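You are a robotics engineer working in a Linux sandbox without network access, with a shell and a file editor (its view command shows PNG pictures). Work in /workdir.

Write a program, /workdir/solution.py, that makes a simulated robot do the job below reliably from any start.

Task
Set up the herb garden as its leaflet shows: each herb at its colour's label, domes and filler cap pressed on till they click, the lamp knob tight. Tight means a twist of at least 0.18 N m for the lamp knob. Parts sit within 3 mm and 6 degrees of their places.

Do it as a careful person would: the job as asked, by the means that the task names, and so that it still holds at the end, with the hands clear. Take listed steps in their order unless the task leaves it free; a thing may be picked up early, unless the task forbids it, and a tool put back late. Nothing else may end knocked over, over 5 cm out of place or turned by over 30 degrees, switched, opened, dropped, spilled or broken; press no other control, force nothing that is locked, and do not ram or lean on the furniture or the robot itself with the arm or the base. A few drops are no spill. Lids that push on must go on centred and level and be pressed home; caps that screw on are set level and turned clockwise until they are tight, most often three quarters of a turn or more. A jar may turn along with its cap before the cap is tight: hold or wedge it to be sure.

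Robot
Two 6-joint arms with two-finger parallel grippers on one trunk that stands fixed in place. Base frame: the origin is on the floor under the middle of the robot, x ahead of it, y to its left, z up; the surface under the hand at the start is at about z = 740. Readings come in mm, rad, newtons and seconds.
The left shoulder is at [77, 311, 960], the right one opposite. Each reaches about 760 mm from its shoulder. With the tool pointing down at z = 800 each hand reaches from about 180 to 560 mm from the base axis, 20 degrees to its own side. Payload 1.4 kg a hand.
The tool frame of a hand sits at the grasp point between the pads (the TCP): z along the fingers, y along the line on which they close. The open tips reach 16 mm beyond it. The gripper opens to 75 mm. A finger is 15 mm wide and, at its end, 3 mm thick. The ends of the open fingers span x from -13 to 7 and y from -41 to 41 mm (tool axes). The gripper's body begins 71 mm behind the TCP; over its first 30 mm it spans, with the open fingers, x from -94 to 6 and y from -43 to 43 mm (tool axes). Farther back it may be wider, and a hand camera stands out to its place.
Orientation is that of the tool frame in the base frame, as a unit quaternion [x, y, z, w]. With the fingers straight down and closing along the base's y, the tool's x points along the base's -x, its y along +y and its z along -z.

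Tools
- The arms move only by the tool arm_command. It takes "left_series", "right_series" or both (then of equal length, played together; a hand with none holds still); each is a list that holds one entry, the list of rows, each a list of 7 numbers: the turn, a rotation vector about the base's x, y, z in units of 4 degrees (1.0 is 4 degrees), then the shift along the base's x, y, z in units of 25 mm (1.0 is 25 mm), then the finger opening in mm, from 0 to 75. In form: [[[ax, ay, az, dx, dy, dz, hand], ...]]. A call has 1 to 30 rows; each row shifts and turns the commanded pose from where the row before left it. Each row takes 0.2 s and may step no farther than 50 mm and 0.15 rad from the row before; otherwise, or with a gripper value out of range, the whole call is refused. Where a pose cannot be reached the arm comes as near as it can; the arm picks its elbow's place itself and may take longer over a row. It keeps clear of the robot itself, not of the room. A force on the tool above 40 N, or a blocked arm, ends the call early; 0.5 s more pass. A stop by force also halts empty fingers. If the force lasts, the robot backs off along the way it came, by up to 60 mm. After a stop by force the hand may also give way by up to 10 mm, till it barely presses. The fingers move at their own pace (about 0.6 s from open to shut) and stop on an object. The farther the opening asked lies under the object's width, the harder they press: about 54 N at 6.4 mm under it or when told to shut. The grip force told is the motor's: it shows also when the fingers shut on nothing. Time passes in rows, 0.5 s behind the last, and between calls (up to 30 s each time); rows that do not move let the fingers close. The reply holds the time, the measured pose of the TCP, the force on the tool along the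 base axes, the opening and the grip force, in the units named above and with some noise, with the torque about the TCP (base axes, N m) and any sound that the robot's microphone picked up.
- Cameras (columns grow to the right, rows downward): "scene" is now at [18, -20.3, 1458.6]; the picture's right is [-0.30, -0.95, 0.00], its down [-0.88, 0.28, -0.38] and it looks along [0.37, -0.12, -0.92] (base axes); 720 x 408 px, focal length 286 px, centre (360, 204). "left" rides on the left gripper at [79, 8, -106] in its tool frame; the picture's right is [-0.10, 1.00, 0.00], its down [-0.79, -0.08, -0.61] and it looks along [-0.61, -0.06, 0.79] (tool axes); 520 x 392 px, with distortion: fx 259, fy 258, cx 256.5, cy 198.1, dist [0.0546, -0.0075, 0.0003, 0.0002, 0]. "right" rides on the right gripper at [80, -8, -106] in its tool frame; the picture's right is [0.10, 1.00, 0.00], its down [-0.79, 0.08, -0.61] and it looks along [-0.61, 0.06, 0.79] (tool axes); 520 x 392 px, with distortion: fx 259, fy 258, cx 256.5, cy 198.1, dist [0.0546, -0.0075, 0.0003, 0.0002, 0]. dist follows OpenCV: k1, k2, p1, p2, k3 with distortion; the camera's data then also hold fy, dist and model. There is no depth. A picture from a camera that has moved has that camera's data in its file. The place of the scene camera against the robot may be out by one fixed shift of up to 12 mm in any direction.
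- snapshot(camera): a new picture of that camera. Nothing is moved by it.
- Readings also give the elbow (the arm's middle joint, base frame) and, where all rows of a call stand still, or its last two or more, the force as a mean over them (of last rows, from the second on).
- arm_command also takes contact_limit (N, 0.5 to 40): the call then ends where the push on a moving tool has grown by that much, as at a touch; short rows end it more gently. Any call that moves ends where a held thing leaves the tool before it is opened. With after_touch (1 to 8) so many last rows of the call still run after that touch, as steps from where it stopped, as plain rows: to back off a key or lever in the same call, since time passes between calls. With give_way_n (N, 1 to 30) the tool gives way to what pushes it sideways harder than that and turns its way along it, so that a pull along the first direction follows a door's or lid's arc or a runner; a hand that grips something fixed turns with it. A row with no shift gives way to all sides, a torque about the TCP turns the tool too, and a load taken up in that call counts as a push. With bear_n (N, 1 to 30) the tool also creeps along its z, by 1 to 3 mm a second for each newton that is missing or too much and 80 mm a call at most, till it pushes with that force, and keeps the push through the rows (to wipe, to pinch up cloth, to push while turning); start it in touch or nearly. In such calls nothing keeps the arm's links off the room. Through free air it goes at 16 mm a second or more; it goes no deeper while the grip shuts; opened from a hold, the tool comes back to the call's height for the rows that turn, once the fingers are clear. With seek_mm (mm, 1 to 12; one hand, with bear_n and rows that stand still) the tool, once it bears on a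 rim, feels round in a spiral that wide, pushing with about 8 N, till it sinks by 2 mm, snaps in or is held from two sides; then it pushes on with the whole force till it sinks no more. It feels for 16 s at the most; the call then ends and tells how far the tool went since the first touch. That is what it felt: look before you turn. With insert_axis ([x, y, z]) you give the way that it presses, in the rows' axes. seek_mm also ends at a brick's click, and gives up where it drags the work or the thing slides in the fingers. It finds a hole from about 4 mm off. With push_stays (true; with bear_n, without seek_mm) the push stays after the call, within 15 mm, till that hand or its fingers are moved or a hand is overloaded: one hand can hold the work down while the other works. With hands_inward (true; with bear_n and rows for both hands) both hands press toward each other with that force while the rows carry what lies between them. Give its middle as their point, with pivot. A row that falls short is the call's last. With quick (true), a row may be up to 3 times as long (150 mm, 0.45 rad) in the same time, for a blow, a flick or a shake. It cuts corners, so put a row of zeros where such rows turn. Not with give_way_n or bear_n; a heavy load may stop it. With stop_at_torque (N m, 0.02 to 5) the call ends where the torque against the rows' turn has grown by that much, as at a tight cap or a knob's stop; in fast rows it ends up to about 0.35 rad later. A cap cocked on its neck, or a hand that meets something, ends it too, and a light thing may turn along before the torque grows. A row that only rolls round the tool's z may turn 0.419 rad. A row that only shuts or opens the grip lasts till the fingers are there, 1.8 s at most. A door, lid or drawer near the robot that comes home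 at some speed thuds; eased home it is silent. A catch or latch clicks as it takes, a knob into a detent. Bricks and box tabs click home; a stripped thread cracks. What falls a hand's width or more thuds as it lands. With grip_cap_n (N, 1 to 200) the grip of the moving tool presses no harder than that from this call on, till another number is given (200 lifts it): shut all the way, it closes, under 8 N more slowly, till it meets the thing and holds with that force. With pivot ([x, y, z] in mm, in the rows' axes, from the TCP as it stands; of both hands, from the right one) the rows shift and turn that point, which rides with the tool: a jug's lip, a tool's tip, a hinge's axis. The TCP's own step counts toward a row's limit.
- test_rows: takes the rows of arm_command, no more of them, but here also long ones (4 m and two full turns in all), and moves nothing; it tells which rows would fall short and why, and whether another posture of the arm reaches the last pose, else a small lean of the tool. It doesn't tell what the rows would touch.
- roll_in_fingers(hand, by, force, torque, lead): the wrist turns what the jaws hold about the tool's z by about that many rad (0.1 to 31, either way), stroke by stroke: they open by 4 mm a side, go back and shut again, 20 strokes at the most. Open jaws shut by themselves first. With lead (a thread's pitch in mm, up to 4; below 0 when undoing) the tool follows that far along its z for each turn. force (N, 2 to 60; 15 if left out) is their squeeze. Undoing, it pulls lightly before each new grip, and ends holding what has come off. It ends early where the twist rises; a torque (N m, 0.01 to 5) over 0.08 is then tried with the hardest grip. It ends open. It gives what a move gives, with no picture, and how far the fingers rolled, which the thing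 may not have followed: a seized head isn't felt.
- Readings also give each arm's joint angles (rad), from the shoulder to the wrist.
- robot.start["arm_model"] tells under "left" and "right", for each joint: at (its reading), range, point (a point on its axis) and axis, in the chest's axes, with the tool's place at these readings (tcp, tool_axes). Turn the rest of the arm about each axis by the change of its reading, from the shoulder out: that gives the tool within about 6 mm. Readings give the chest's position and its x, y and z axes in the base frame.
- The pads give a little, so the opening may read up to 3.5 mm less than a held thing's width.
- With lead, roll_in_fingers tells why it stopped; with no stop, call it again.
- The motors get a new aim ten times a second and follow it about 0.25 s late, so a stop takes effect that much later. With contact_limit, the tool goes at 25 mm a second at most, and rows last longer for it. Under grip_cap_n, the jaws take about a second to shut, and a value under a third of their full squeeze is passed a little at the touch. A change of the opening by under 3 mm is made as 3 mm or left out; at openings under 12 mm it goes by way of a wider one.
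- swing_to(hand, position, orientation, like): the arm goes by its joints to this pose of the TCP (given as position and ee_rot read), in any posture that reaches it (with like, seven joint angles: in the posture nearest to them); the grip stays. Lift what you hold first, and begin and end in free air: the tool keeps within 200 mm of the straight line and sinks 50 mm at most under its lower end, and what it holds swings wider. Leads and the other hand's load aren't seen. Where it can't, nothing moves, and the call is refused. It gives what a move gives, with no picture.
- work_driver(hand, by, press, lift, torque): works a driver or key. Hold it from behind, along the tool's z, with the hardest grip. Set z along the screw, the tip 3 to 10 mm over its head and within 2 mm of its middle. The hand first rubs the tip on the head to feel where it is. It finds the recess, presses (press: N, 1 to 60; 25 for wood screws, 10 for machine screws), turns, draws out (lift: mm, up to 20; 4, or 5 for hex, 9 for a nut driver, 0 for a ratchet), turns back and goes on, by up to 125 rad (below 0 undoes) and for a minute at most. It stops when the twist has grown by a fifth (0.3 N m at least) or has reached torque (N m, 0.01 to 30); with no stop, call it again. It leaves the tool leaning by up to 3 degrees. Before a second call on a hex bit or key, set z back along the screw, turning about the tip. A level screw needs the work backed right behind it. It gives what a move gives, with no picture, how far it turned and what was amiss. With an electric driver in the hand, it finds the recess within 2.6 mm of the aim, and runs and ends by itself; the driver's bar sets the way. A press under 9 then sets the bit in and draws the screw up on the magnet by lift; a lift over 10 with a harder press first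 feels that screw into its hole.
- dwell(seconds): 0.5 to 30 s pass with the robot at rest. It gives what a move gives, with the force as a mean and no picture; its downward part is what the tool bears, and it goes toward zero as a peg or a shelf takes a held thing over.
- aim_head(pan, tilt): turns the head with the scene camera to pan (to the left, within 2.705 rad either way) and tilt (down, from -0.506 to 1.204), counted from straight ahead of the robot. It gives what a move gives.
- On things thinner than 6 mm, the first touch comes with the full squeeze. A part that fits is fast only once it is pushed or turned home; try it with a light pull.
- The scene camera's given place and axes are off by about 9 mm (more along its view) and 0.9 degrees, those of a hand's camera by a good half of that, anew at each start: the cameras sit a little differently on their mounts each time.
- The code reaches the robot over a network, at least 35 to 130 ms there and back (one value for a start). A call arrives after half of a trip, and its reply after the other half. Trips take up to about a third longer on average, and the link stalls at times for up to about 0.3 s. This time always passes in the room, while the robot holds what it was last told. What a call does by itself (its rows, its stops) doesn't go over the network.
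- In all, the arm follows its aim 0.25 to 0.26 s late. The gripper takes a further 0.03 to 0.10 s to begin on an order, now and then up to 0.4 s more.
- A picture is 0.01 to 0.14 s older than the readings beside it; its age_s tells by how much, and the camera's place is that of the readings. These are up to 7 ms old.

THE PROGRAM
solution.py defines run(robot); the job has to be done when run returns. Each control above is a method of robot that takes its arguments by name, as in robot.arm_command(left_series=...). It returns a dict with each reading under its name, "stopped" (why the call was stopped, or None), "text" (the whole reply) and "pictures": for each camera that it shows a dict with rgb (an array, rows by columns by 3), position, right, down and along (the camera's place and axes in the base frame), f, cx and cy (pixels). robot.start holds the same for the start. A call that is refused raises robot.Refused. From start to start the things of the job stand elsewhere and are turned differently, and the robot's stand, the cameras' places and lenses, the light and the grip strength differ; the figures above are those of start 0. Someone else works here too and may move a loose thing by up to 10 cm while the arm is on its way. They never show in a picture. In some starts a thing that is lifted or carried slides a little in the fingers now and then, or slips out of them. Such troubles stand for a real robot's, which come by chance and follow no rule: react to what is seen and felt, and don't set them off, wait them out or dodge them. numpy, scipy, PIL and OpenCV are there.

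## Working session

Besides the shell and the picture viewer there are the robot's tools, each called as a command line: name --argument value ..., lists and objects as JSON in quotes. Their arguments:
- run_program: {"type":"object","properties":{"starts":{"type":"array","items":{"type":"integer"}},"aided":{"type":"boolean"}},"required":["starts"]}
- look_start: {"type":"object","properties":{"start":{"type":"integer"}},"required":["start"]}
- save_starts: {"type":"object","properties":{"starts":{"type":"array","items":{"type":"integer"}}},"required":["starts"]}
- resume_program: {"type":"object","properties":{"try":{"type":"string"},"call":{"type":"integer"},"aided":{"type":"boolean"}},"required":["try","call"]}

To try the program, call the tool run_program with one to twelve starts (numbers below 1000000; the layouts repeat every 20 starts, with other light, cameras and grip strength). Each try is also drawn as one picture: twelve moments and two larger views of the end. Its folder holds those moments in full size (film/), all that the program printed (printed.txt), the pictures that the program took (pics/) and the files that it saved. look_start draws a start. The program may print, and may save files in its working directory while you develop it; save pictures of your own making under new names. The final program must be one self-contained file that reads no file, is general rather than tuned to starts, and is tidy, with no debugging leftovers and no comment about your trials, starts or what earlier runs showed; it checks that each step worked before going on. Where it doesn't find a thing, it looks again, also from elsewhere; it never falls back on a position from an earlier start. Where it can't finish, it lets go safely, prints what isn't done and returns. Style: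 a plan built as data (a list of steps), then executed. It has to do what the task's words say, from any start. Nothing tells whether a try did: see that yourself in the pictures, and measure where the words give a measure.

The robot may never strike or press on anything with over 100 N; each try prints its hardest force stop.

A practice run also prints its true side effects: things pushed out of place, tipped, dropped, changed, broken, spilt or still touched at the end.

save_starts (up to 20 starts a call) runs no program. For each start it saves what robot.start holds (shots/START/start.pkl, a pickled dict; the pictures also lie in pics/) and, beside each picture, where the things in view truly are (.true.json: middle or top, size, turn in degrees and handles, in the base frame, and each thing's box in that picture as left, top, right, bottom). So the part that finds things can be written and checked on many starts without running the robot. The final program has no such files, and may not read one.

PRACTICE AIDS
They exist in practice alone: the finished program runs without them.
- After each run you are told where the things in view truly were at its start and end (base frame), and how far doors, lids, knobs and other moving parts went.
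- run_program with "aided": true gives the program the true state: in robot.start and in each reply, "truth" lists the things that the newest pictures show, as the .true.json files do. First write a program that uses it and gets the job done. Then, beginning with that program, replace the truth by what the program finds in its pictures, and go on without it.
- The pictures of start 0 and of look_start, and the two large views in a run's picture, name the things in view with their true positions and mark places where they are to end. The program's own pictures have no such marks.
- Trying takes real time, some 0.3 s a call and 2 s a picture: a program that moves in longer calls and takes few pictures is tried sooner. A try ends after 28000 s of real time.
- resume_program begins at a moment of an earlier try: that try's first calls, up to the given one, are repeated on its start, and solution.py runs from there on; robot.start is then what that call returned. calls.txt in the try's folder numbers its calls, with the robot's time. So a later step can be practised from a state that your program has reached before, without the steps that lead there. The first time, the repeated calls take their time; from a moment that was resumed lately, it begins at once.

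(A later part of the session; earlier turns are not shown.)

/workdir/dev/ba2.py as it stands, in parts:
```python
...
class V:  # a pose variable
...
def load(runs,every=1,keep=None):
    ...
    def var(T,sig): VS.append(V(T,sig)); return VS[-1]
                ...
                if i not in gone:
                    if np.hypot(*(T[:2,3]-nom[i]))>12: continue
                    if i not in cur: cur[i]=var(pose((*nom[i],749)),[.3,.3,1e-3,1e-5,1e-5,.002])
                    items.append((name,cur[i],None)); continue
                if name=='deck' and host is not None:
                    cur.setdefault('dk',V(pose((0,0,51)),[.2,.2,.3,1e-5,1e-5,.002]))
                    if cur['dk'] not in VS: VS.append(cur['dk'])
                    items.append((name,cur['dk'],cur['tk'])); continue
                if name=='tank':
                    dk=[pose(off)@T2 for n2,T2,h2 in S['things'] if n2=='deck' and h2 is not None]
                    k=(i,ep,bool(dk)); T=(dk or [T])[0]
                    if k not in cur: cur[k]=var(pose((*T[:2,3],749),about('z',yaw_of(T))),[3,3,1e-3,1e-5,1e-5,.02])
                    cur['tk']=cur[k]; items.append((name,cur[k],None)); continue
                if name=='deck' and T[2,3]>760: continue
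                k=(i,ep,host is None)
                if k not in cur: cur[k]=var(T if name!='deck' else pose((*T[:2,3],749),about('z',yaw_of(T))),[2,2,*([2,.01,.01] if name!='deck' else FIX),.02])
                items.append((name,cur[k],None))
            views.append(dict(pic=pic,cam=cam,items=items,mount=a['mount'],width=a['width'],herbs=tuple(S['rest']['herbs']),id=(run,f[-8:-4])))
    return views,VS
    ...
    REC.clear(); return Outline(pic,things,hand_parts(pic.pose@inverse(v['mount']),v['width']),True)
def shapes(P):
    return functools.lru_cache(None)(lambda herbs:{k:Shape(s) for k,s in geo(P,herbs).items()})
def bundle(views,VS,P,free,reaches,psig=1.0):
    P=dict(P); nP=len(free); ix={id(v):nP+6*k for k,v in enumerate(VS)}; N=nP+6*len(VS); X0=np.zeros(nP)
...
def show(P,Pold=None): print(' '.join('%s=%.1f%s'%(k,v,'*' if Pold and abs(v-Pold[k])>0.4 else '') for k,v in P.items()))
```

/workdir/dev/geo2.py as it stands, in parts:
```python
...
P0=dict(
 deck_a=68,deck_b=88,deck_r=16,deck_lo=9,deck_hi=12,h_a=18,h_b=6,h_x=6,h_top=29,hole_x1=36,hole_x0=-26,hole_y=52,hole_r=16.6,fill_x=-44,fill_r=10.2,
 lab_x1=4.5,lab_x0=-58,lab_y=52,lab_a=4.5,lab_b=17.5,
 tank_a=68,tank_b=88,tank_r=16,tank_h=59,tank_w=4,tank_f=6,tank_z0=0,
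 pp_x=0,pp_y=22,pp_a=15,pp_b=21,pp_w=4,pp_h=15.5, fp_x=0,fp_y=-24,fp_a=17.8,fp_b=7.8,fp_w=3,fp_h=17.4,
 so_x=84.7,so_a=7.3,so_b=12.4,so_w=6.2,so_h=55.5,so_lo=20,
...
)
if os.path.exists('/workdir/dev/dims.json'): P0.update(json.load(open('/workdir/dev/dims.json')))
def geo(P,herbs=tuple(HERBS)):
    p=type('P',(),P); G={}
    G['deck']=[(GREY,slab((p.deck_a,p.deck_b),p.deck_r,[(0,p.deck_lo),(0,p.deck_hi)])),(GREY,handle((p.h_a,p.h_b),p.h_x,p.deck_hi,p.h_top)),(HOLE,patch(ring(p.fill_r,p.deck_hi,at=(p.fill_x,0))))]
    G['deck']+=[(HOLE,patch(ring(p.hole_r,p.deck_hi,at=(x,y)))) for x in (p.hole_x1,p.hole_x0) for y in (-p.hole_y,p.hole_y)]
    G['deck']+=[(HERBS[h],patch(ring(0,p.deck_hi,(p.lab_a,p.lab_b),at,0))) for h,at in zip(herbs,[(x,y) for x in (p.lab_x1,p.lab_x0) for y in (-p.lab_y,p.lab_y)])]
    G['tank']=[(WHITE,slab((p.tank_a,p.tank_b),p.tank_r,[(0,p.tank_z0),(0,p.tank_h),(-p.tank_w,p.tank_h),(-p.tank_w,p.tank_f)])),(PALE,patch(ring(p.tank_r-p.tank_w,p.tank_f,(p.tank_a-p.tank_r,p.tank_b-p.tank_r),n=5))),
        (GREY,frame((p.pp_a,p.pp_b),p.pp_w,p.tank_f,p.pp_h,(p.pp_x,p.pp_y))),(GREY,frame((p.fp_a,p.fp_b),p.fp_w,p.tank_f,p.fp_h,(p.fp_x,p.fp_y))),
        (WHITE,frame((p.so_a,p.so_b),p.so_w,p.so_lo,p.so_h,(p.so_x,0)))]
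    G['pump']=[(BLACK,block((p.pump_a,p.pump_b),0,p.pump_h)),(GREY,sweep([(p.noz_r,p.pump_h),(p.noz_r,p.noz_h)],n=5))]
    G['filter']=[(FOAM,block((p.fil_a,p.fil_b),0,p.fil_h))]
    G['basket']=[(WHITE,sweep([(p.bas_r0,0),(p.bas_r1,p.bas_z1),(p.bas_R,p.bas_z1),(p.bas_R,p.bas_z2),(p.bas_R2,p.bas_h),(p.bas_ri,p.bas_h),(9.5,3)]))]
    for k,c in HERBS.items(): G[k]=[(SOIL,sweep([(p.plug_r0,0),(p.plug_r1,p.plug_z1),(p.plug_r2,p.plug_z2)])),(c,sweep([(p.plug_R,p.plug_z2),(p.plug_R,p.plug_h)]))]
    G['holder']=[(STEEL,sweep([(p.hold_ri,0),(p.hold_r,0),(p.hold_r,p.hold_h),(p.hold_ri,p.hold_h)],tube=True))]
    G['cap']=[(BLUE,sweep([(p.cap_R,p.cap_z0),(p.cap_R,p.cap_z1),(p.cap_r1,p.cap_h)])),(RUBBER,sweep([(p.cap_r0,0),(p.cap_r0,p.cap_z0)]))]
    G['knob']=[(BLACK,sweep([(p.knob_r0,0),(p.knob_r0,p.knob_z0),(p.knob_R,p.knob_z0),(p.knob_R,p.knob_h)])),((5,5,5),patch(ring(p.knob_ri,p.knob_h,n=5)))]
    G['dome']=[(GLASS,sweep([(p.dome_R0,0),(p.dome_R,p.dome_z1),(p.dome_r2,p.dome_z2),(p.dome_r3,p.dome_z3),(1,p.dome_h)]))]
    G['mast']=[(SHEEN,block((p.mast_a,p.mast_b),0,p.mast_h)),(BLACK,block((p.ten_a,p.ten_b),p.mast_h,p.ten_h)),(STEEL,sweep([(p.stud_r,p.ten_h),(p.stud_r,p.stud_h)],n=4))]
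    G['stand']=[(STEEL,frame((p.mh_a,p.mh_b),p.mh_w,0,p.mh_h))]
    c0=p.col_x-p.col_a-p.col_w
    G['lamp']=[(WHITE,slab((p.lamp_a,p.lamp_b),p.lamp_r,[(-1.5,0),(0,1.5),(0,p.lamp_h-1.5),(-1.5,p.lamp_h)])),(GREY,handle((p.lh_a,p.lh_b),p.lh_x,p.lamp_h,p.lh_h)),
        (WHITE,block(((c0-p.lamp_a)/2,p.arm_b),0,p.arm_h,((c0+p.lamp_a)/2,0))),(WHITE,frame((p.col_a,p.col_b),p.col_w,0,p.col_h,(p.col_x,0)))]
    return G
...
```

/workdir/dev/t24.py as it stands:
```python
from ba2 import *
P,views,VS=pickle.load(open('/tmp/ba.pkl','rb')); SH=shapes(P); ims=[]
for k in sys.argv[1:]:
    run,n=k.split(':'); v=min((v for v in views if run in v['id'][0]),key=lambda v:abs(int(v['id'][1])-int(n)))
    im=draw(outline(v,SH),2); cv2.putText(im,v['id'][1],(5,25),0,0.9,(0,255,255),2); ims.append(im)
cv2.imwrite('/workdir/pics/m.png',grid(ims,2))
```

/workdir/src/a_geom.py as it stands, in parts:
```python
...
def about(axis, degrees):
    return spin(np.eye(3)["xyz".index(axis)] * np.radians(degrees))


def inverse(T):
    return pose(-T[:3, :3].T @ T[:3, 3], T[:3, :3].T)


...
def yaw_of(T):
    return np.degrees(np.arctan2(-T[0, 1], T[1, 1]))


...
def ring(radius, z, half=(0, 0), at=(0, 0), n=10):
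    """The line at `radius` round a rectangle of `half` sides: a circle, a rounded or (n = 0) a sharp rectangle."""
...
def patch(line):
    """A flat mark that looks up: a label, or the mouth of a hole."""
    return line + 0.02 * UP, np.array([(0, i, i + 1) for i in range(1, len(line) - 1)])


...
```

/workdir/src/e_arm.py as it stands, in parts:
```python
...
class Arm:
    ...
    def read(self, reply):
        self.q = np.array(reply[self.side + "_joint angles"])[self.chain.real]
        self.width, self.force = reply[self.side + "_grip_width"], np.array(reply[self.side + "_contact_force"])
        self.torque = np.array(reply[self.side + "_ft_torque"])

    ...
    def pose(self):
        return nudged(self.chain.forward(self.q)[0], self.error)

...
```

```bash
cd /workdir; grep -n "SOUND\|STOP" runs/015_start*/log.txt | cut -c1-250; awk '/== STEP 1 /,/== STEP 2 /' runs/015_start0/log.txt | cut -c1-210 | tail -7;  awk '/== STEP 3 /,/== STEP 6 /' runs/015_start0/log.txt | cut -c1-210; awk '/== STEP 13 /,/== STEP 15 /' runs/015_start0/log.txt | cut -c1-210; grep STEP runs/015_start0/log.txt | cut -c1-40 | tr '\n' ' '
```

```text
runs/015_start0/log.txt:68:  SOUND 202 heard: snap
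runs/015_start0/log.txt:176:  SOUND 468 heard: snap
runs/015_start0/log.txt:194:  SOUND 519 heard: snap
runs/015_start3/log.txt:75:  SOUND 230 heard: snap
runs/015_start3/log.txt:175:  SOUND 466 heard: snap
runs/015_start3/log.txt:189:  SOUND 504 heard: snap
runs/015_start3/log.txt:194:  STOP 524 stopped in row 3 (right hand): the arm was blocked (hand on something outside); the commanded pose is now the measured one
107 161s lower l tcp[396 -62 794] fix[0.5 0.3 0.2 0.1 0 0.1] w13.8 | tank 0.87/1253 d[0.2 -0.3 0.1] | filter 0.77/55 rel[0.5 -24.5 13.7][-0.2 -0.1 -0.4] E:fil[0.3 0.4 -0.3]
109 163s lower l tcp[396 -62 792] fix[0.8 0.6 0.6 -0.1 0 0] w13.8 | tank 0.87/1251 d[0 0.3 -0.1] | filter 0.82/54 rel[0.6 -24.7 11.8][-0.2 -0.1 -0.1] E:fil[0.4 1.6 -0.2]
111 165s lower l tcp[396 -62 790] fix[0 -0.1 0.7 -0.2 0 -0.1] w13.8 | tank 0.86/1249 d[0.1 0.2 -0] | filter 0.85/52 rel[0.6 -24.7 10][-0.3 -0.1 -0.1] E:fil[0.4 1.8 -1]
113 167s lower l tcp[396 -62 790] fix[-0.6 -0.7 0.5 0 0 -0.1] w13.8 | tank 0.85/1254 d[0 0.1 -0] | filter 0.84/52 rel[0.6 -24.7 9.6][-0.3 -0.2 -0] E:fil[0.4 1.9 -0.4]
115 169s lower l tcp[396 -62 789] fix[-0.2 0 -0.6 0.1 0.1 0.1] w13.8 | tank 0.87/1252 d[0.1 -0.3 0.1] | filter 0.90/51 rel[0.6 -24.7 9][-0.3 -0.1 -0] E:fil[0.5 1.6 -1]
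119 173s build l tcp[397 -63 812] fix[-1.2 -0.9 -1.6 0.2 -0.1 0.1] w24.7 | tank 0.82/1247 d[-0.9 -0.4 -0.1] | filter 0.95/73 rel[0.1 -24.5 9][0.4 0.7 0.2] E:fil[0.3 0.1 -1]
== STEP 2 call 119 ['pump', (0, 22, 5.5)]
== STEP 3 call 138 ['deck', (0, 0, 50.7)]
141 213s take r tcp[585 -47 814] fix[4.2 -4.5 1.1 0.2 -0.3 -1.3] w26.5 | deck 0.98/587 d[-1.3 -0.8 -0.7] E:dec[1.6 -1.8 3.2]
144 216s take r tcp[579 -43 777] fix[-0.5 0.6 -0.4 0 0.4 0.1] w26.5 | deck 0.93/663 d[-0.4 -0.1 0.2] E:dec[1.2 -2 3.2]
146 218s take r tcp[578 -43 775] fix[-0.5 -0.1 0 -0.1 0.1 0] w9.6 | deck 0.92/639 d[-0.1 -0.3 0.1] E:dec[1.1 -2.2 3.2]
149 225s lower r tcp[390 -37 845] fix[-1.1 2.9 1 0.4 0.1 1.2] w9.6 | tank 0.91/293 d[0.3 0.4 0.2] | deck 0.58/979 SLID[0.4 0.4 -0.7 0 0.6 0.4] rel[-5.5 0.7 69.3][0.3 1.8 1] E:dec[-0.1 -0.7 4]
153 229s lower r tcp[394 -38 835] fix[-0.4 -0.4 -0.7 -0.1 0.1 -0.1] w9.6 | tank 0.95/329 d[0.1 0.1 -0] | deck 0.91/986 rel[-0.7 -0.2 60.1][-0.1 0 0.1] E:dec[-0.8 -0.4 3.8]
155 232s lower r tcp[394 -38 827] fix[0.5 0.9 0.1 0 -0.2 -0.1] w9.6 | tank 0.97/341 d[0 0.3 -0.2] | deck 0.82/989 rel[-0.4 -0.4 52.1][-0.2 -0.1 0.2] E:dec[-0.6 -0.2 3.9]
157 234s lower r tcp[394 -36 826] fix[-0.3 2.4 -0.2 0 -0.3 -0] w9.6 | tank 0.96/354 d[-0.1 0.2 -0.1] | deck 0.93/992 rel[0 0.7 51][-0.1 -0.2 -0] E:dec[-0.3 1.1 2.8]
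160 238s build r tcp[397 -35 851] fix[-0.3 -1.9 1.3 0 0.3 0.3] w20.5 | tank 0.96/140 d[0.5 -0.1 0.2] | deck 0.97/815 rel[-0.8 -1 51.8][0.1 0.1 0.1] E:dec[-0.5 -0.8 4.6]
== STEP 4 call 160 ['cap', (-44.2, 0, 55)]
163 250s take l tcp[582 270 797] fix[1.1 2.7 2.4 -0.7 0.8 0.2] w41.6 | cap 0.99/83 d[-0.2 -0.1 0] E:cap[0.6 0.5 -0]
166 253s take l tcp[581 263 774] fix[-0.9 -2 0.4 0.1 0 -0.3] w41.6 | cap 0.91/96 d[0.3 0.3 0] E:cap[0.9 0.8 -0]
170 257s take l tcp[581 265 771] fix[0.1 -0.5 0 0.1 0 -0.2] w41.6 | cap 0.86/96 d[0.2 0.2 0] E:cap[1 1 -0]
172 259s take l tcp[582 266 771] fix[-0.2 0.1 0.8 0 0.1 0] w25.0 | cap 0.67/71 d[0.2 -0.1 0] E:cap[1.2 1.1 -0]
175 267s lower l tcp[349 -36 863] fix[-0.3 0.2 -4.4 0.4 -0.6 0.4] w25.0 | tank 0.99/942 d[0.7 0.9 -0.1] | cap 0.94/75 rel[-45 0.4 91.9][0.3 -0.5 -0] E:cap[1.1 0.4 -1.1]
177 269s lower l tcp[350 -37 837] fix[-0.5 -0.2 0.2 0.1 -0.1 -0.3] w25.0 | tank 0.97/985 d[0.1 0.2 -0] | cap 0.83/75 rel[-45.1 -0.4 65.7][0.4 -0.2 -0] E:cap[1.2 -0.1 -1.3]
181 273s lower l tcp[351 -36 839] fix[0.5 0.7 -0.9 0 0.1 0.2] w25.0 | tank 0.97/985 d[0 0 0] | cap 0.85/75 rel[-43.6 -0.2 67.1][-0.4 -0.2 0] E:cap[0.6 0.2 -0.9]
185 276s lower l tcp[351 -36 836] fix[0.7 0.3 0.5 -0.1 -0.1 0.1] w25.0 | tank 0.97/990 d[-0.1 0 -0] | cap 0.84/75 rel[-43.6 0.1 65][0.1 0.1 0] E:cap[0.6 0.4 -1]
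187 278s lower l tcp[351 -36 830] fix[0.5 0.7 0.2 0 0 0.1] w25.0 | tank 0.97/1005 d[0.1 0 0] | cap 0.76/61 rel[-43.3 0.3 58.8][0.1 0 -0] E:cap[1 0.5 -1.2]
189 280s lower l tcp[351 -36 827] fix[0.2 -0.1 -0.2 0.1 -0.1 -0] w25.0 | tank 0.96/1002 d[0 0 -0] | cap 0.76/61 rel[-43.9 -0.2 55.3][0 0 0] E:cap[1.5 0.1 -0.7]
192 283s build l tcp[350 -37 841] fix[-0.6 -0.6 -0.1 0 0 -0.1] w35.9 | tank 0.97/976 d[-0.1 -0.1 0] | cap 0.88/79 rel[-44.9 0.1 56.7][-0.2 -0.2 0] E:cap[0.3 0.3 -0.3]
196 288s press l tcp[354 -38 844] fix[-1.6 -1.5 0.3 -0.1 0 -0.3] w0.0 | tank 0.97/1087 d[0 0 -0]
198 289s press l tcp[356 -38 843] fix[0.3 0.2 0.1 0 -0.1 -0] w0.0 | tank 0.97/1100 d[0 0 -0]
  SOUND 202 heard: snap
208 301s build l tcp[356 -37 863] fix[-0.1 0.5 -0.6 0 0.2 0.2] w0.0 | tank 0.98/982 d[-0.2 0 -0] | cap 0.88/80 rel[-45 0.4 56.8][-0.1 -0.8 0] E:cap[-1.2 0.7 1.8]
== STEP 5 call 208 ['basket', (36, -52, 24.1)]
210 305s take l tcp[359 194 836] fix[0.1 0.1 4.5 -0.1 -0.1 -0] w56.9 | basket 0.87/160 d[-0.2 0.3 0] E:bas[-0.7 0.6 -0.8]
213 308s take l tcp[360 194 803] fix[1 1 0.7 0.1 -0.1 0.1] w56.9 | basket 0.82/182 d[0 -0.1 0] E:bas[-0.7 0.5 -0.8]
217 311s take l tcp[356 192 801] fix[-0.5 -0.9 -0.1 0 0 -0.1] w56.9 | basket 0.83/176 d[-0.1 0 0] E:bas[-0.8 0.5 -0.8]
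221 314s take l tcp[359 192 802] fix[-0.2 -0.3 -0.1 0 0 -0.1] w56.9 | basket 0.79/180 d[0 0 0] E:bas[-0.8 0.5 -0.8]
223 317s take l tcp[357 194 800] fix[0.1 0 0 0 0 0.1] w39.3 | basket 0.78/153 d[0.6 -0.2 0] E:bas[0 1.1 -0.8]
226 325s lower l tcp[428 -84 887] fix[0.6 0 -5.2 0.1 0.3 0.2] w39.3 | tank 0.93/374 d[0.3 -1 0] | basket 0.71/152 rel[36 -49.7 87][-0.2 0.1 -0] E:bas[0.4 -0.4 -0.8]
229 328s lower l tcp[428 -87 866] fix[-0.9 -1.1 -0.7 0.1 -0.1 -0] w39.3 | tank 0.95/436 d[-0.1 -0.5 -0.1] | basket 0.73/150 rel[35.6 -51.4 65.6][0.3 -0.1 -0] E:bas[0.8 -0.9 -1.2]
231 330s lower l tcp[428 -88 860] fix[0.3 -0.2 0.6 0 -0.1 0] w39.3 | tank 0.93/450 d[0.1 -0.2 -0] | basket 0.71/133 rel[36.2 -52.4 59.5][0 -0.3 0] E:bas[0.4 -0.9 -1.3]
233 332s lower l tcp[428 -88 866] fix[0.2 0 -0.1 0 -0.1 0] w39.3 | tank 0.95/429 d[0 0.1 -0] | basket 0.76/150 rel[36.2 -52.8 65.7][0 -0.2 0] E:bas[0.4 -1.2 -1.1]
235 334s lower l tcp[427 -87 857] fix[0.2 0 -0.1 0 0.1 -0.1] w39.3 | tank 0.92/468 d[0.3 -0.1 -0] | basket 0.72/136 rel[34.6 -51.1 56.9][0.3 0.1 0] E:bas[1.1 -1.8 -0.9]
237 337s lower l tcp[428 -88 828] fix[0 -0.8 0.7 -0.1 -0.1 -0.2] w39.3 | tank 0.85/578 d[0.1 -0.3 0.1] | basket 0.69/136 rel[35.7 -52.3 27.6][-0.1 -0.1 0] E:bas[1.4 -2.1 -1.2]
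239 338s lower l tcp[428 -88 826] fix[-0.1 -0.5 0.5 0 0.1 0] w39.3 | tank 0.86/602 d[0.2 -0.4 0] | basket 0.71/136 rel[35.4 -52 25.1][0 0 0] E:bas[1.3 -2.1 -0.7]
241 340s lower l tcp[428 -88 826] fix[0 -0.3 0 0 0 0.1] w39.3 | tank 0.86/603 d[0 -0.2 -0] | basket 0.70/136 rel[35.4 -51.9 25.1][0 0 -0] E:bas[1.3 -2.3 -0.7]
244 343s build l tcp[427 -89 838] fix[0.1 1.3 -1.7 0.3 0.1 0.1] w50.2 | tank 0.84/557 d[-0.2 0.5 0.1] | basket 0.73/148 rel[36.6 -52.7 23][1 1.7 0] E:bas[3.2 -2.9 -2.8]
== STEP 6 call 244 ['basket', (36, 52, 24.1)]
== STEP 13 call 424 ['dome', (36, -52, 62.2)]
427 598s take r tcp[363 -218 812] fix[2.7 -0.5 -0.2 -1.1 -0.1 -0.5] w63.2 | dome 0.70/66 d[-1.3 0.4 0] E:dom[0.4 -1 -0.3]
432 603s take r tcp[361 -216 776] fix[0.5 0.3 0 -0.1 0.2 0.3] w63.2 | dome 0.78/77 d[-0.5 0.3 0] E:dom[-0.1 -0.7 -0.3]
434 604s take r tcp[359 -216 775] fix[-0.2 1.1 0.2 0 -0.1 0] w63.2 | dome 0.75/77 d[-0.3 0.1 0] E:dom[-0.3 -0.6 -0.3]
436 607s take r tcp[359 -216 775] fix[-0.8 -0.6 -0.2 0 0.1 -0.1] w44.5 | dome 0.79/68 d[0 -0.3 0] E:dom[-0.7 -0.5 -0.3]
439 613s lower r tcp[430 -89 883] fix[-1.4 1.9 -0.8 0.9 -0.2 -0.1] w44.5 | tank 0.55/897 d[-0.3 0.4 0.1] | dome 0.76/33 rel[35 -49.8 108.1][1.2 -0.2 0] E:dom[-1.5 0.1 -0.2]
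443 617s lower r tcp[432 -91 847] fix[0.7 -1.1 -0.7 -0.1 -0.1 -0] w46.0 | tank 0.50/844 d[0.4 -0.6 0.1] | dome 0.96/25 rel[36.4 -52.3 72.6][0 -0.1 -0] E:dom[-0.6 -0.6 -0.6]
445 619s lower r tcp[433 -91 841] fix[0 -0.6 0.7 0.2 0 0] w46.0 | tank 0.49/853 d[0 -0.6 0.1] | dome 0.91/22 rel[36.6 -52 66.6][0.1 -0.2 -0] E:dom[-0.3 -0.8 -0.6]
447 622s lower r tcp[433 -92 841] fix[-0.3 -0.4 -0.2 0 0 0] w46.0 | tank 0.51/848 d[0.1 -0.4 0.1] | dome 0.95/22 rel[36.7 -52 66.4][0.2 -0.3 -0] E:dom[-0.1 -1.2 -0.8]
449 624s lower r tcp[433 -91 841] fix[0.6 0.6 0.4 0.1 -0.1 0.1] w46.0 | tank 0.51/849 d[0.1 0.1 -0] | dome 0.91/22 rel[36.8 -51.8 66.3][0.1 -0.3 -0] E:dom[0 -0.9 -0.9]
451 625s lower r tcp[433 -91 841] fix[-0.7 0.2 -0.4 -0.1 0.1 0] w46.0 | tank 0.50/855 d[-0.1 0.4 -0] | dome 0.95/22 rel[36.7 -51.7 66.4][0.1 -0.3 -0] E:dom[-0.2 -0.4 -0.9]
453 627s lower r tcp[433 -91 841] fix[0.3 0 0.7 0 -0.1 0] w46.0 | tank 0.50/853 d[0 -0.1 -0] | dome 0.86/22 rel[36.7 -51.6 66.3][0.1 -0.3 -0] E:dom[-0.1 -0.4 -1]
457 632s build r tcp[431 -91 868] fix[-0.8 0.8 -1.3 -0.1 0.2 -0.1] w57.2 | tank 0.57/859 d[-0.3 0.4 -0.1] | dome 1.00/21 rel[36.3 -52.3 67.5][0.3 0.1 0] E:dom[-0.7 -0.8 0.2]
462 640s press r tcp[437 -88 869] fix[-0.8 1.6 0.5 0 0 0.3] w0.0 | tank 0.57/847 d[0 0.1 -0.1]
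464 641s press r tcp[438 -90 869] fix[0.1 -0.1 0 0 0 -0.2] w0.0 | tank 0.57/842 d[-0.2 0.2 -0]
  SOUND 468 heard: snap
474 654s build r tcp[437 -91 889] fix[0.1 0 0.3 -0.1 0 0.1] w0.0 | tank 0.62/765 d[0.1 0.1 -0] | dome 1.00/16 rel[35.9 -52.7 67.1][0.3 0.2 0] E:dom[-0.3 -0.9 0.8]
== STEP 14 call 474 ['dome', (36, 52, 62.2)]
476 658s take r tcp[361 -306 815] fix[2.6 -5.4 2.8 -0.9 0.2 0.5] w63.2 | dome 0.73/67 d[0.2 0.3 0] E:dom[1.1 -2.2 -0.3]
479 661s take r tcp[361 -302 773] fix[0.5 -2.3 -1.2 0.1 0.1 -0] w63.2 | dome 0.75/82 d[-1 -0.1 0] E:dom[0.1 -2.2 -0.3]
481 662s take r tcp[360 -301 774] fix[0.1 -0.4 0 0.1 0 0] w63.2 | dome 0.77/81 d[-0.3 -0.2 0] E:dom[-0.2 -2.4 -0.3]
483 664s take r tcp[359 -299 775] fix[-0.5 0.1 0.7 0 0.2 0.1] w46.3 | dome 0.74/73 d[0.1 0.3 0] E:dom[-0.1 -3.5 -0.3]
486 673s lower r tcp[430 19 876] fix[-2.5 6.7 -3.6 1.2 0 -0.7] w46.3 | tank 0.64/611 d[-0.2 0 -0.1] | dome 0.62/37 rel[34.7 58.6 100.7][1 0.1 0] E:dom[0.1 0.1 -1.5]
490 677s lower r tcp[431 15 851] fix[-0.5 0.4 0 -0.1 -0.1 0] w47.3 | tank 0.57/592 d[-0.4 0.1 -0] | dome 0.29/34 rel[37.1 53.8 76][0.2 -0.4 -0] E:dom[-0.1 -0.3 -1.2]
494 680s lower r tcp[430 14 849] fix[-0.6 0.9 0.6 0.1 -0.2 -0] w47.3 | tank 0.58/591 d[-0.3 -0.1 -0] | dome 0.29/34 rel[36.4 53.3 73.9][0.1 -0.3 -0] E:dom[-1 0.1 -1.3]
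498 684s lower r tcp[429 13 845] fix[-0.8 0.5 -1.6 -0.2 0.1 0.1] w47.3 | tank 0.58/599 d[0 0.1 -0.1] | dome 0.35/34 rel[34.6 52 70.2][-0.3 0.2 -0] E:dom[-0.6 -0.1 -1]
500 686s lower r tcp[431 14 841] fix[0.1 0.1 0.3 0 0 0] w47.3 | tank 0.56/608 d[0 0 0] | dome 0.35/34 rel[36.6 52.8 65.8][0.1 -0.2 -0] E:dom[-0.8 -0.3 -1.5]
502 687s lower r tcp[431 14 840] fix[0.6 -0.4 1.3 0 -0.1 -0.1] w47.3 | tank 0.55/604 d[0.1 0 0] | dome 0.32/34 rel[36.6 52.8 65.5][0.3 -0.3 -0] E:dom[-0.8 0.7 -1.8]
504 689s lower r tcp[431 14 840] fix[-0.2 0.5 0.3 0.2 0.1 0] w47.3 | tank 0.57/603 d[0.1 0 0] | dome 0.32/34 rel[36.6 52.6 65.5][0.5 -0.4 -0] E:dom[-0.8 0.5 -1.7]
506 691s lower r tcp[431 14 840] fix[-0.2 -0.2 -0.4 -0.1 0 -0] w47.3 | tank 0.55/599 d[-0.1 0 -0] | dome 0.32/34 rel[36.6 52.5 65.5][0.4 -0.4 -0] E:dom[-0.8 0.4 -1.8]
508 692s lower r tcp[431 14 840] fix[0.5 0.4 0.4 0.1 -0.1 -0] w47.3 | tank 0.55/606 d[0.1 0 0] | dome 0.26/34 rel[36.8 52.6 65.4][0.3 -0.4 -0] E:dom[-0.6 0.5 -1.9]
512 697s build r tcp[430 9 865] fix[-0.1 -0.4 -1 -0.2 0.1 0.1] w58.2 | tank 0.64/559 d[0.3 0.1 0.1] | dome 0.90/29 rel[35.7 50.1 67][0 1 -0] E:dom[0 -0.7 -0.3]
516 704s press r tcp[436 14 870] fix[-0.7 0.1 0.4 0.1 -0.1 0] w0.0 | tank 0.66/522 d[0 -0.7 -0.1]
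  SOUND 519 heard: snap
Traceback (most recent call last):
  File "/workdir/dev/harness.py", line 75, in main
    f(B,*a)
    ~^^^^^^
  File "/workdir/src/i_job.py", line 42, in build
    print(" click", press(bench, arm, part, force))
                    ~~~~~^^^^^^^^^^^^^^^^^^^^^^^^^
  File "/workdir/src/h_skills.py", line 136, in press
    arm.follow([goal(-2)] * 3 + [goal(5), goal(15), goal(25)], downward(load * np.array([0.6, 0.3, 0, 0, 0, 0])))
    ~~~~~~~~~~^^^^^^^^^^^^^^^^^^^^^^^^^^^^^^^^^^^^^^^^^^^^^^^^^^^^^^^^^^^^^^^^^^^^^^^^^^^^^^^^^^^^^^^^^^^^^^^^^^^
  File "/workdir/src/e_arm.py", line 84, in follow
    raise Trouble(f"the {self.side} arm does not reach")
e_arm.Trouble: the right arm does not reach

== STEP 0 call 24 [] == STEP 1 call 72 ['filter', (0, -24, 5. == STEP 2 call 119 ['pump', (0, 22, 5.5) == STEP 3 call 138 ['deck', (0, 0, 50.7) == STEP 4 call 160 ['cap', (-44.2, 0, 55 == STEP 5 call 208 ['basket', (36, -52,  == STEP 6 call 244 ['basket', (36, 52, 2 == STEP 7 call 263 ['basket', (-26.2, -5 == STEP 8 call 284 ['basket', (-26.2, 52 == STEP 9 call 315 ['plug', (36, -52, 27 == STEP 10 call 344 ['plug', (36, 52, 27 == STEP 11 call 366 ['plug', (-26.2, -52 == STEP 12 call 393 ['plug', (-26.2, 52, == STEP 13 call 424 ['dome', (36, -52, 6 == STEP 14 call 474 ['dome', (36, 52, 62 
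```

View /workdir/runs/015_start0/film.png

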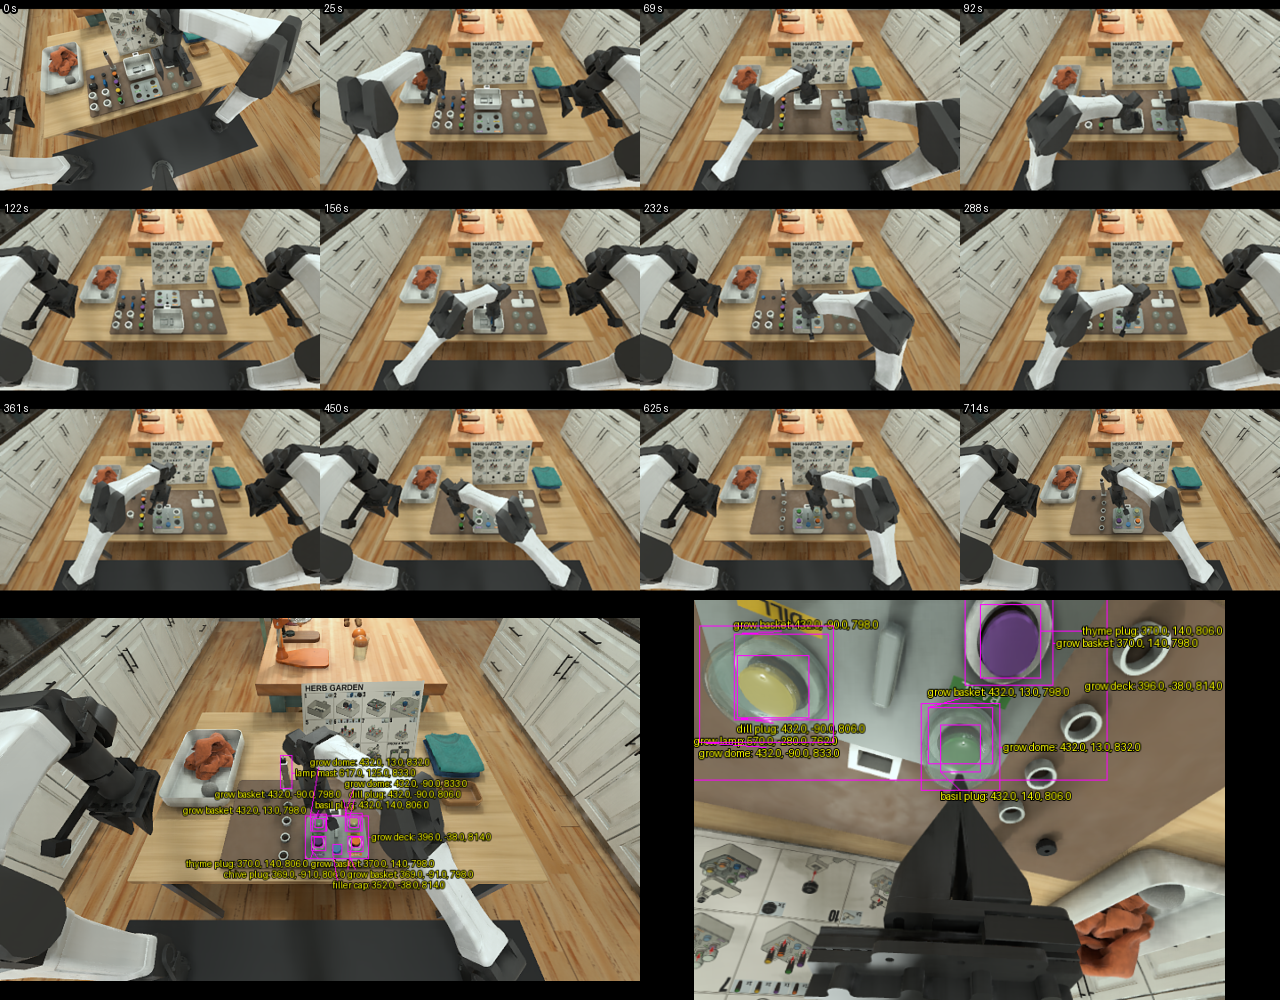

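```bash
cd /workdir/dev; python - <<'E'
import pickle,glob
for r in ('015_start0','015_start3'):
    seen={}
    for f in sorted(glob.glob(f'/workdir/runs/{r}/looks/*.pkl')):
        for t in pickle.load(open(f,'rb'))[3]:
            seen.setdefault(t['name'],[]).append((int(f[-8:-4]),t['foot_top_z'],t['tilt'],t['centre']))
    for n in ('pump filter','water pump','filler cap','grow deck','dill plug'): print(r,n,seen[n][-1])
    print(r,[ (s[0],s[1][0],s[2]) for s in seen['pump filter'] if 95<s[0]<135])
    print([(t['name'][:10],t['foot_top_z']) for t in pickle.load(open(f,'rb'))[3]])
E
python - <<'E'
s=open('/workdir/dev/ba2.py').read()
s=s.replace("""                if name=='tank':
""","""                if host is not None:
                    rel=inverse(S['things'][host][1])@S['things'][i][1]; k=(i,'on')
                    if name in SEATS:
                        xy=min(HOLES+[FILLER,SOCKET,(0,0)],key=lambda p:np.hypot(*(rel[:2,3]-p)))
                        if k not in cur: cur[k]=var(pose((*xy,SEATS[name]),about('z',yaw_of(rel))),[.3,.3,.3,.003,.003,.02]); cur[k].name=name
                        items.append((name,cur[k],cur['tk'])); continue
                    if 'dk' in cur: continue
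                if name=='tank':
""")
s=s.replace("FIX=[","SEATS=dict(cap=55,basket=25,dome=65.6,**{h:29 for h in HERBS})\nFIX=[")
s=s.replace("def shapes(P):","def shapes(P):\n    def g(h):\n        G=geo(P,h); G['shaded']=G['tank']; return G")
s=s.replace("items.append((name,cur[k],None)); continue\n                if name=='deck' and T","items.append((name+'2'*(bool(dk) or (a['held'] is not None and S['things'][a['held']][0]=='deck' and i in gone)),cur[k],None)); continue\n                if name=='deck' and T")
s=s.replace("\n    def g(h):\n        G=geo(P,h); G['shaded']=G['tank']; return G","")
open('/workdir/dev/ba2.py','w').write(s)
s=open('/workdir/dev/geo2.py').read()
s=s.replace("    G['pump']=","    G['tank2']=[G['tank'][0],G['tank'][-1],(HOLE,patch(ring(p.tank_r,p.tank_h,(p.tank_a-p.tank_r,p.tank_b-p.tank_r),n=5)))]\n    G['pump']=")
open('/workdir/dev/geo2.py','w').write(s)
import pickle,json,sys
sys.path[:0]=['/workdir/dev']
from ba2 import *
import __main__; 
P=pickle.load(open('/tmp/ba.pkl','rb'))[0]; json.dump({k:round(float(v),2) for k,v in P.items()},open('/workdir/dev/dims.json','w'))
E
cat > t23.py <<'E'
from ba2 import *
views,VS=load(['015_start0','015_start3'],2,lambda run,n,S:True); print(len(views),len(VS))
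fixed=['tank_z0','noz_h','stud_h','fil_h','so_lo','cap_h','plug_h','h_top']
P=bundle(views,VS,P0,[k for k in P0 if k not in fixed],(4,4,3,3,2,2,2))
show(P,P0); pickle.dump((P,views,VS),open('/tmp/ba.pkl','wb'))
print([(getattr(v,'name','deck'),v.T[:3,3]) for v in VS if hasattr(v,'name') or abs(v.T0[2,3]-51)<1e-6])
E
time OMP_NUM_THREADS=1 python t23.py; python t24.py start0:217 start0:330 start0:434 start0:490
```

```text
015_start0 pump filter (516, [759.0, 793.0], 0, [396.0, -62.0, 776.0])
015_start0 water pump (516, [755.0, 799.0], 0, [395.0, -15.0, 777.0])
015_start0 filler cap (516, [804.0, 825.0], 0, [352.0, -38.0, 814.0])
015_start0 grow deck (516, [800.0, 829.0], 0, [396.0, -38.0, 814.0])
015_start0 dill plug (516, [778.0, 834.0], 0, [432.0, -90.0, 806.0])
015_start0 [(99, 771.0, 1), (101, 764.0, 1), (105, 769.0, 1), (107, 763.0, 0), (109, 761.0, 0), (111, 760.0, 0), (113, 759.0, 0), (115, 759.0, 0), (119, 759.0, 0), (121, 759.0, 0), (124, 759.0, 0), (126, 759.0, 0), (129, 759.0, 0), (131, 759.0, 0), (133, 759.0, 0)]
[('water pump', [755.0, 799.0]), ('pump filte', [759.0, 793.0]), ('grow deck', [800.0, 829.0]), ('grow baske', [774.0, 821.0]), ('basil plug', [778.0, 834.0]), ('grow baske', [774.0, 821.0]), ('dill plug', [778.0, 834.0]), ('grow baske', [774.0, 821.0]), ('thyme plug', [778.0, 834.0]), ('grow baske', [774.0, 821.0]), ('chive plug', [778.0, 834.0]), ('lamp mast', [749.0, 917.0]), ('grow lamp', [749.0, 776.0]), ('filler cap', [804.0, 825.0]), ('grow dome', [815.0, 851.0]), ('grow dome', [816.0, 852.0])]
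015_start3 pump filter (516, [756.0, 791.0], 2, [401.0, -59.0, 774.0])
015_start3 water pump (516, [755.0, 799.0], 0, [401.0, -13.0, 777.0])
015_start3 filler cap (516, [804.0, 825.0], 0, [356.0, -35.0, 814.0])
015_start3 grow deck (516, [800.0, 829.0], 0, [400.0, -35.0, 814.0])
015_start3 dill plug (516, [778.0, 834.0], 0, [435.0, -87.0, 806.0])
015_start3 [(98, 770.0, 0), (100, 770.0, 0), (102, 762.0, 0), (104, 760.0, 0), (106, 760.0, 0), (108, 757.0, 0), (110, 756.0, 2), (114, 756.0, 2), (116, 756.0, 2), (120, 756.0, 2), (122, 756.0, 2), (125, 756.0, 2), (129, 756.0, 2), (133, 756.0, 2)]
[('water pump', [755.0, 799.0]), ('pump filte', [756.0, 791.0]), ('grow deck', [800.0, 829.0]), ('grow baske', [774.0, 821.0]), ('basil plug', [778.0, 834.0]), ('grow baske', [774.0, 821.0]), ('dill plug', [778.0, 834.0]), ('grow baske', [774.0, 821.0]), ('thyme plug', [778.0, 834.0]), ('grow baske', [774.0, 821.0]), ('chive plug', [778.0, 834.0]), ('lamp mast', [749.0, 917.0]), ('grow lamp', [749.0, 776.0]), ('filler cap', [804.0, 825.0]), ('grow dome', [815.0, 851.0]), ('grow dome', [815.0, 851.0])]
175 375
reach 4 n 211774 med 0.258 in 0.723
reach 4 n 209702 med 0.256 in 0.750
reach 3 n 207856 med 0.237 in 0.760
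reach 3 n 209681 med 0.237 in 0.759
reach 2 n 208270 med 0.219 in 0.759
reach 2 n 209328 med 0.217 in 0.759
reach 2 n 207045 med 0.214 in 0.765
{'chive': (0.78, 5873), 'lamp': (0.78, 9664), 'thyme': (0.75, 7413), 'mast': (0.78, 3690), 'basket': (0.57, 29840), 'dome': (0.67, 7101), 'basil': (0.75, 4609), 'stand': (0.61, 4421), 'deck': (0.88, 52795), 'tank': (0.76, 27352), 'pump': (0.75, 1894), 'dill': (0.82, 4532), 'cap': (0.79, 4199), 'filter': (0.76, 1320), 'knob': (0.81, 2486), 'holder': (0.77, 19703), 'tank2': (0.81, 20153)}
deck_a=68.2 deck_b=88.2 deck_r=16.1 deck_lo=7.0* deck_hi=12.0* h_a=18.4* h_b=5.0 h_x=7.0* h_top=29.0 hole_x1=36.0 hole_x0=-26.1 hole_y=52.1 hole_r=16.6 fill_x=-44.1 fill_r=10.2 lab_x1=5.2 lab_x0=-58.5 lab_y=52.2 lab_a=4.1 lab_b=18.0 tank_a=68.0 tank_b=88.4 tank_r=15.7 tank_h=57.8* tank_w=3.8 tank_f=5.9* tank_z0=0.0 pp_x=-0.0 pp_y=22.1 pp_a=15.0 pp_b=21.0 pp_w=3.9 pp_h=15.8* fp_x=0.0 fp_y=-24.1 fp_a=17.8 fp_b=7.9 fp_w=3.1 fp_h=17.6* so_x=84.8 so_a=7.1 so_b=12.6 so_w=6.3 so_h=55.9* so_lo=20.0 pump_a=13.8 pump_b=19.7 pump_h=31.3 noz_r=4.4 noz_h=44.0 fil_a=16.7 fil_b=6.9 fil_h=34.0 bas_r0=12.0 bas_r1=16.9 bas_z1=37.2* bas_R=19.9* bas_z2=47.5* bas_R2=17.9* bas_h=46.2 bas_ri=13.1 plug_r0=9.2 plug_r1=12.3 plug_z1=36.2 plug_r2=12.4 plug_z2=50.2* plug_R=12.5 plug_h=56.0 hold_r=14.6 hold_ri=11.2 hold_h=14.1 cap_r0=8.8 cap_z0=7.8* cap_R=13.0 cap_z1=18.7* cap_r1=11.9 cap_h=20.0 knob_r0=6.9* knob_z0=5.5* knob_R=12.3 knob_h=15.9 knob_ri=3.0 dome_R0=23.0 dome_R=22.2 dome_z1=23.1 dome_r2=20.1* dome_z2=28.2* dome_r3=13.0* dome_z3=34.0 dome_h=35.5 mast_a=6.3 mast_b=11.8 mast_h=135.8 ten_a=4.1* ten_b=8.3* ten_h=154.6* stud_r=2.8 stud_h=168.0 mh_a=7.7 mh_b=13.0 mh_w=4.0 mh_h=17.8 lamp_a=31.3* lamp_b=74.0* lamp_r=13.5 lamp_h=12.4 lh_x=13.1 lh_a=21.3 lh_b=4.9 lh_h=27.2*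 arm_b=13.0 arm_h=11.1 col_x=85.3 col_a=5.4 col_b=8.1 col_w=7.2 col_h=18.7
[('deck', array([ 0.13,  0.4 , 50.96])), ('cap', array([-43.91,   0.28,  55.08])), ('basket', array([ 36.04, -52.02,  24.92])), ('basket', array([35.94, 51.8 , 25.11])), ('basket', array([-26.3 , -51.93,  24.66])), ('basket', array([-25.8 ,  52.16,  24.99])), ('dill', array([ 35.83, -52.18,  28.83])), ('basil', array([35.29, 52.01, 28.44])), ('chive', array([-26.55, -52.53,  28.52])), ('thyme', array([-25.95,  51.63,  28.61])), ('dome', array([ 36.32, -52.11,  66.01])), ('dome', array([36.02, 52.02, 65.62])), ('deck', array([ 0.16,  0.15, 50.87])), ('cap', array([-43.92,   0.1 ,  55.  ])), ('basket', array([ 35.98, -52.26,  24.96])), ('basket', array([36.01, 51.9 , 25.02])), ('basket', array([-26.19, -52.37,  24.8 ])), ('basket', array([-26.11,  51.9 ,  25.09])), ('dill', array([ 36.42, -51.7 ,  28.82])), ('basil', array([35.43, 52.54, 28.44])), ('chive', array([-26.92, -52.42,  28.39])), ('thyme', array([-26.6 ,  51.99,  28.64])), ('dome', array([ 36.01, -51.9 ,  65.53])), ('dome', array([35.99, 52.05, 65.61]))]
real	1m11.173s
user	1m7.730s
sys	0m3.357s
```

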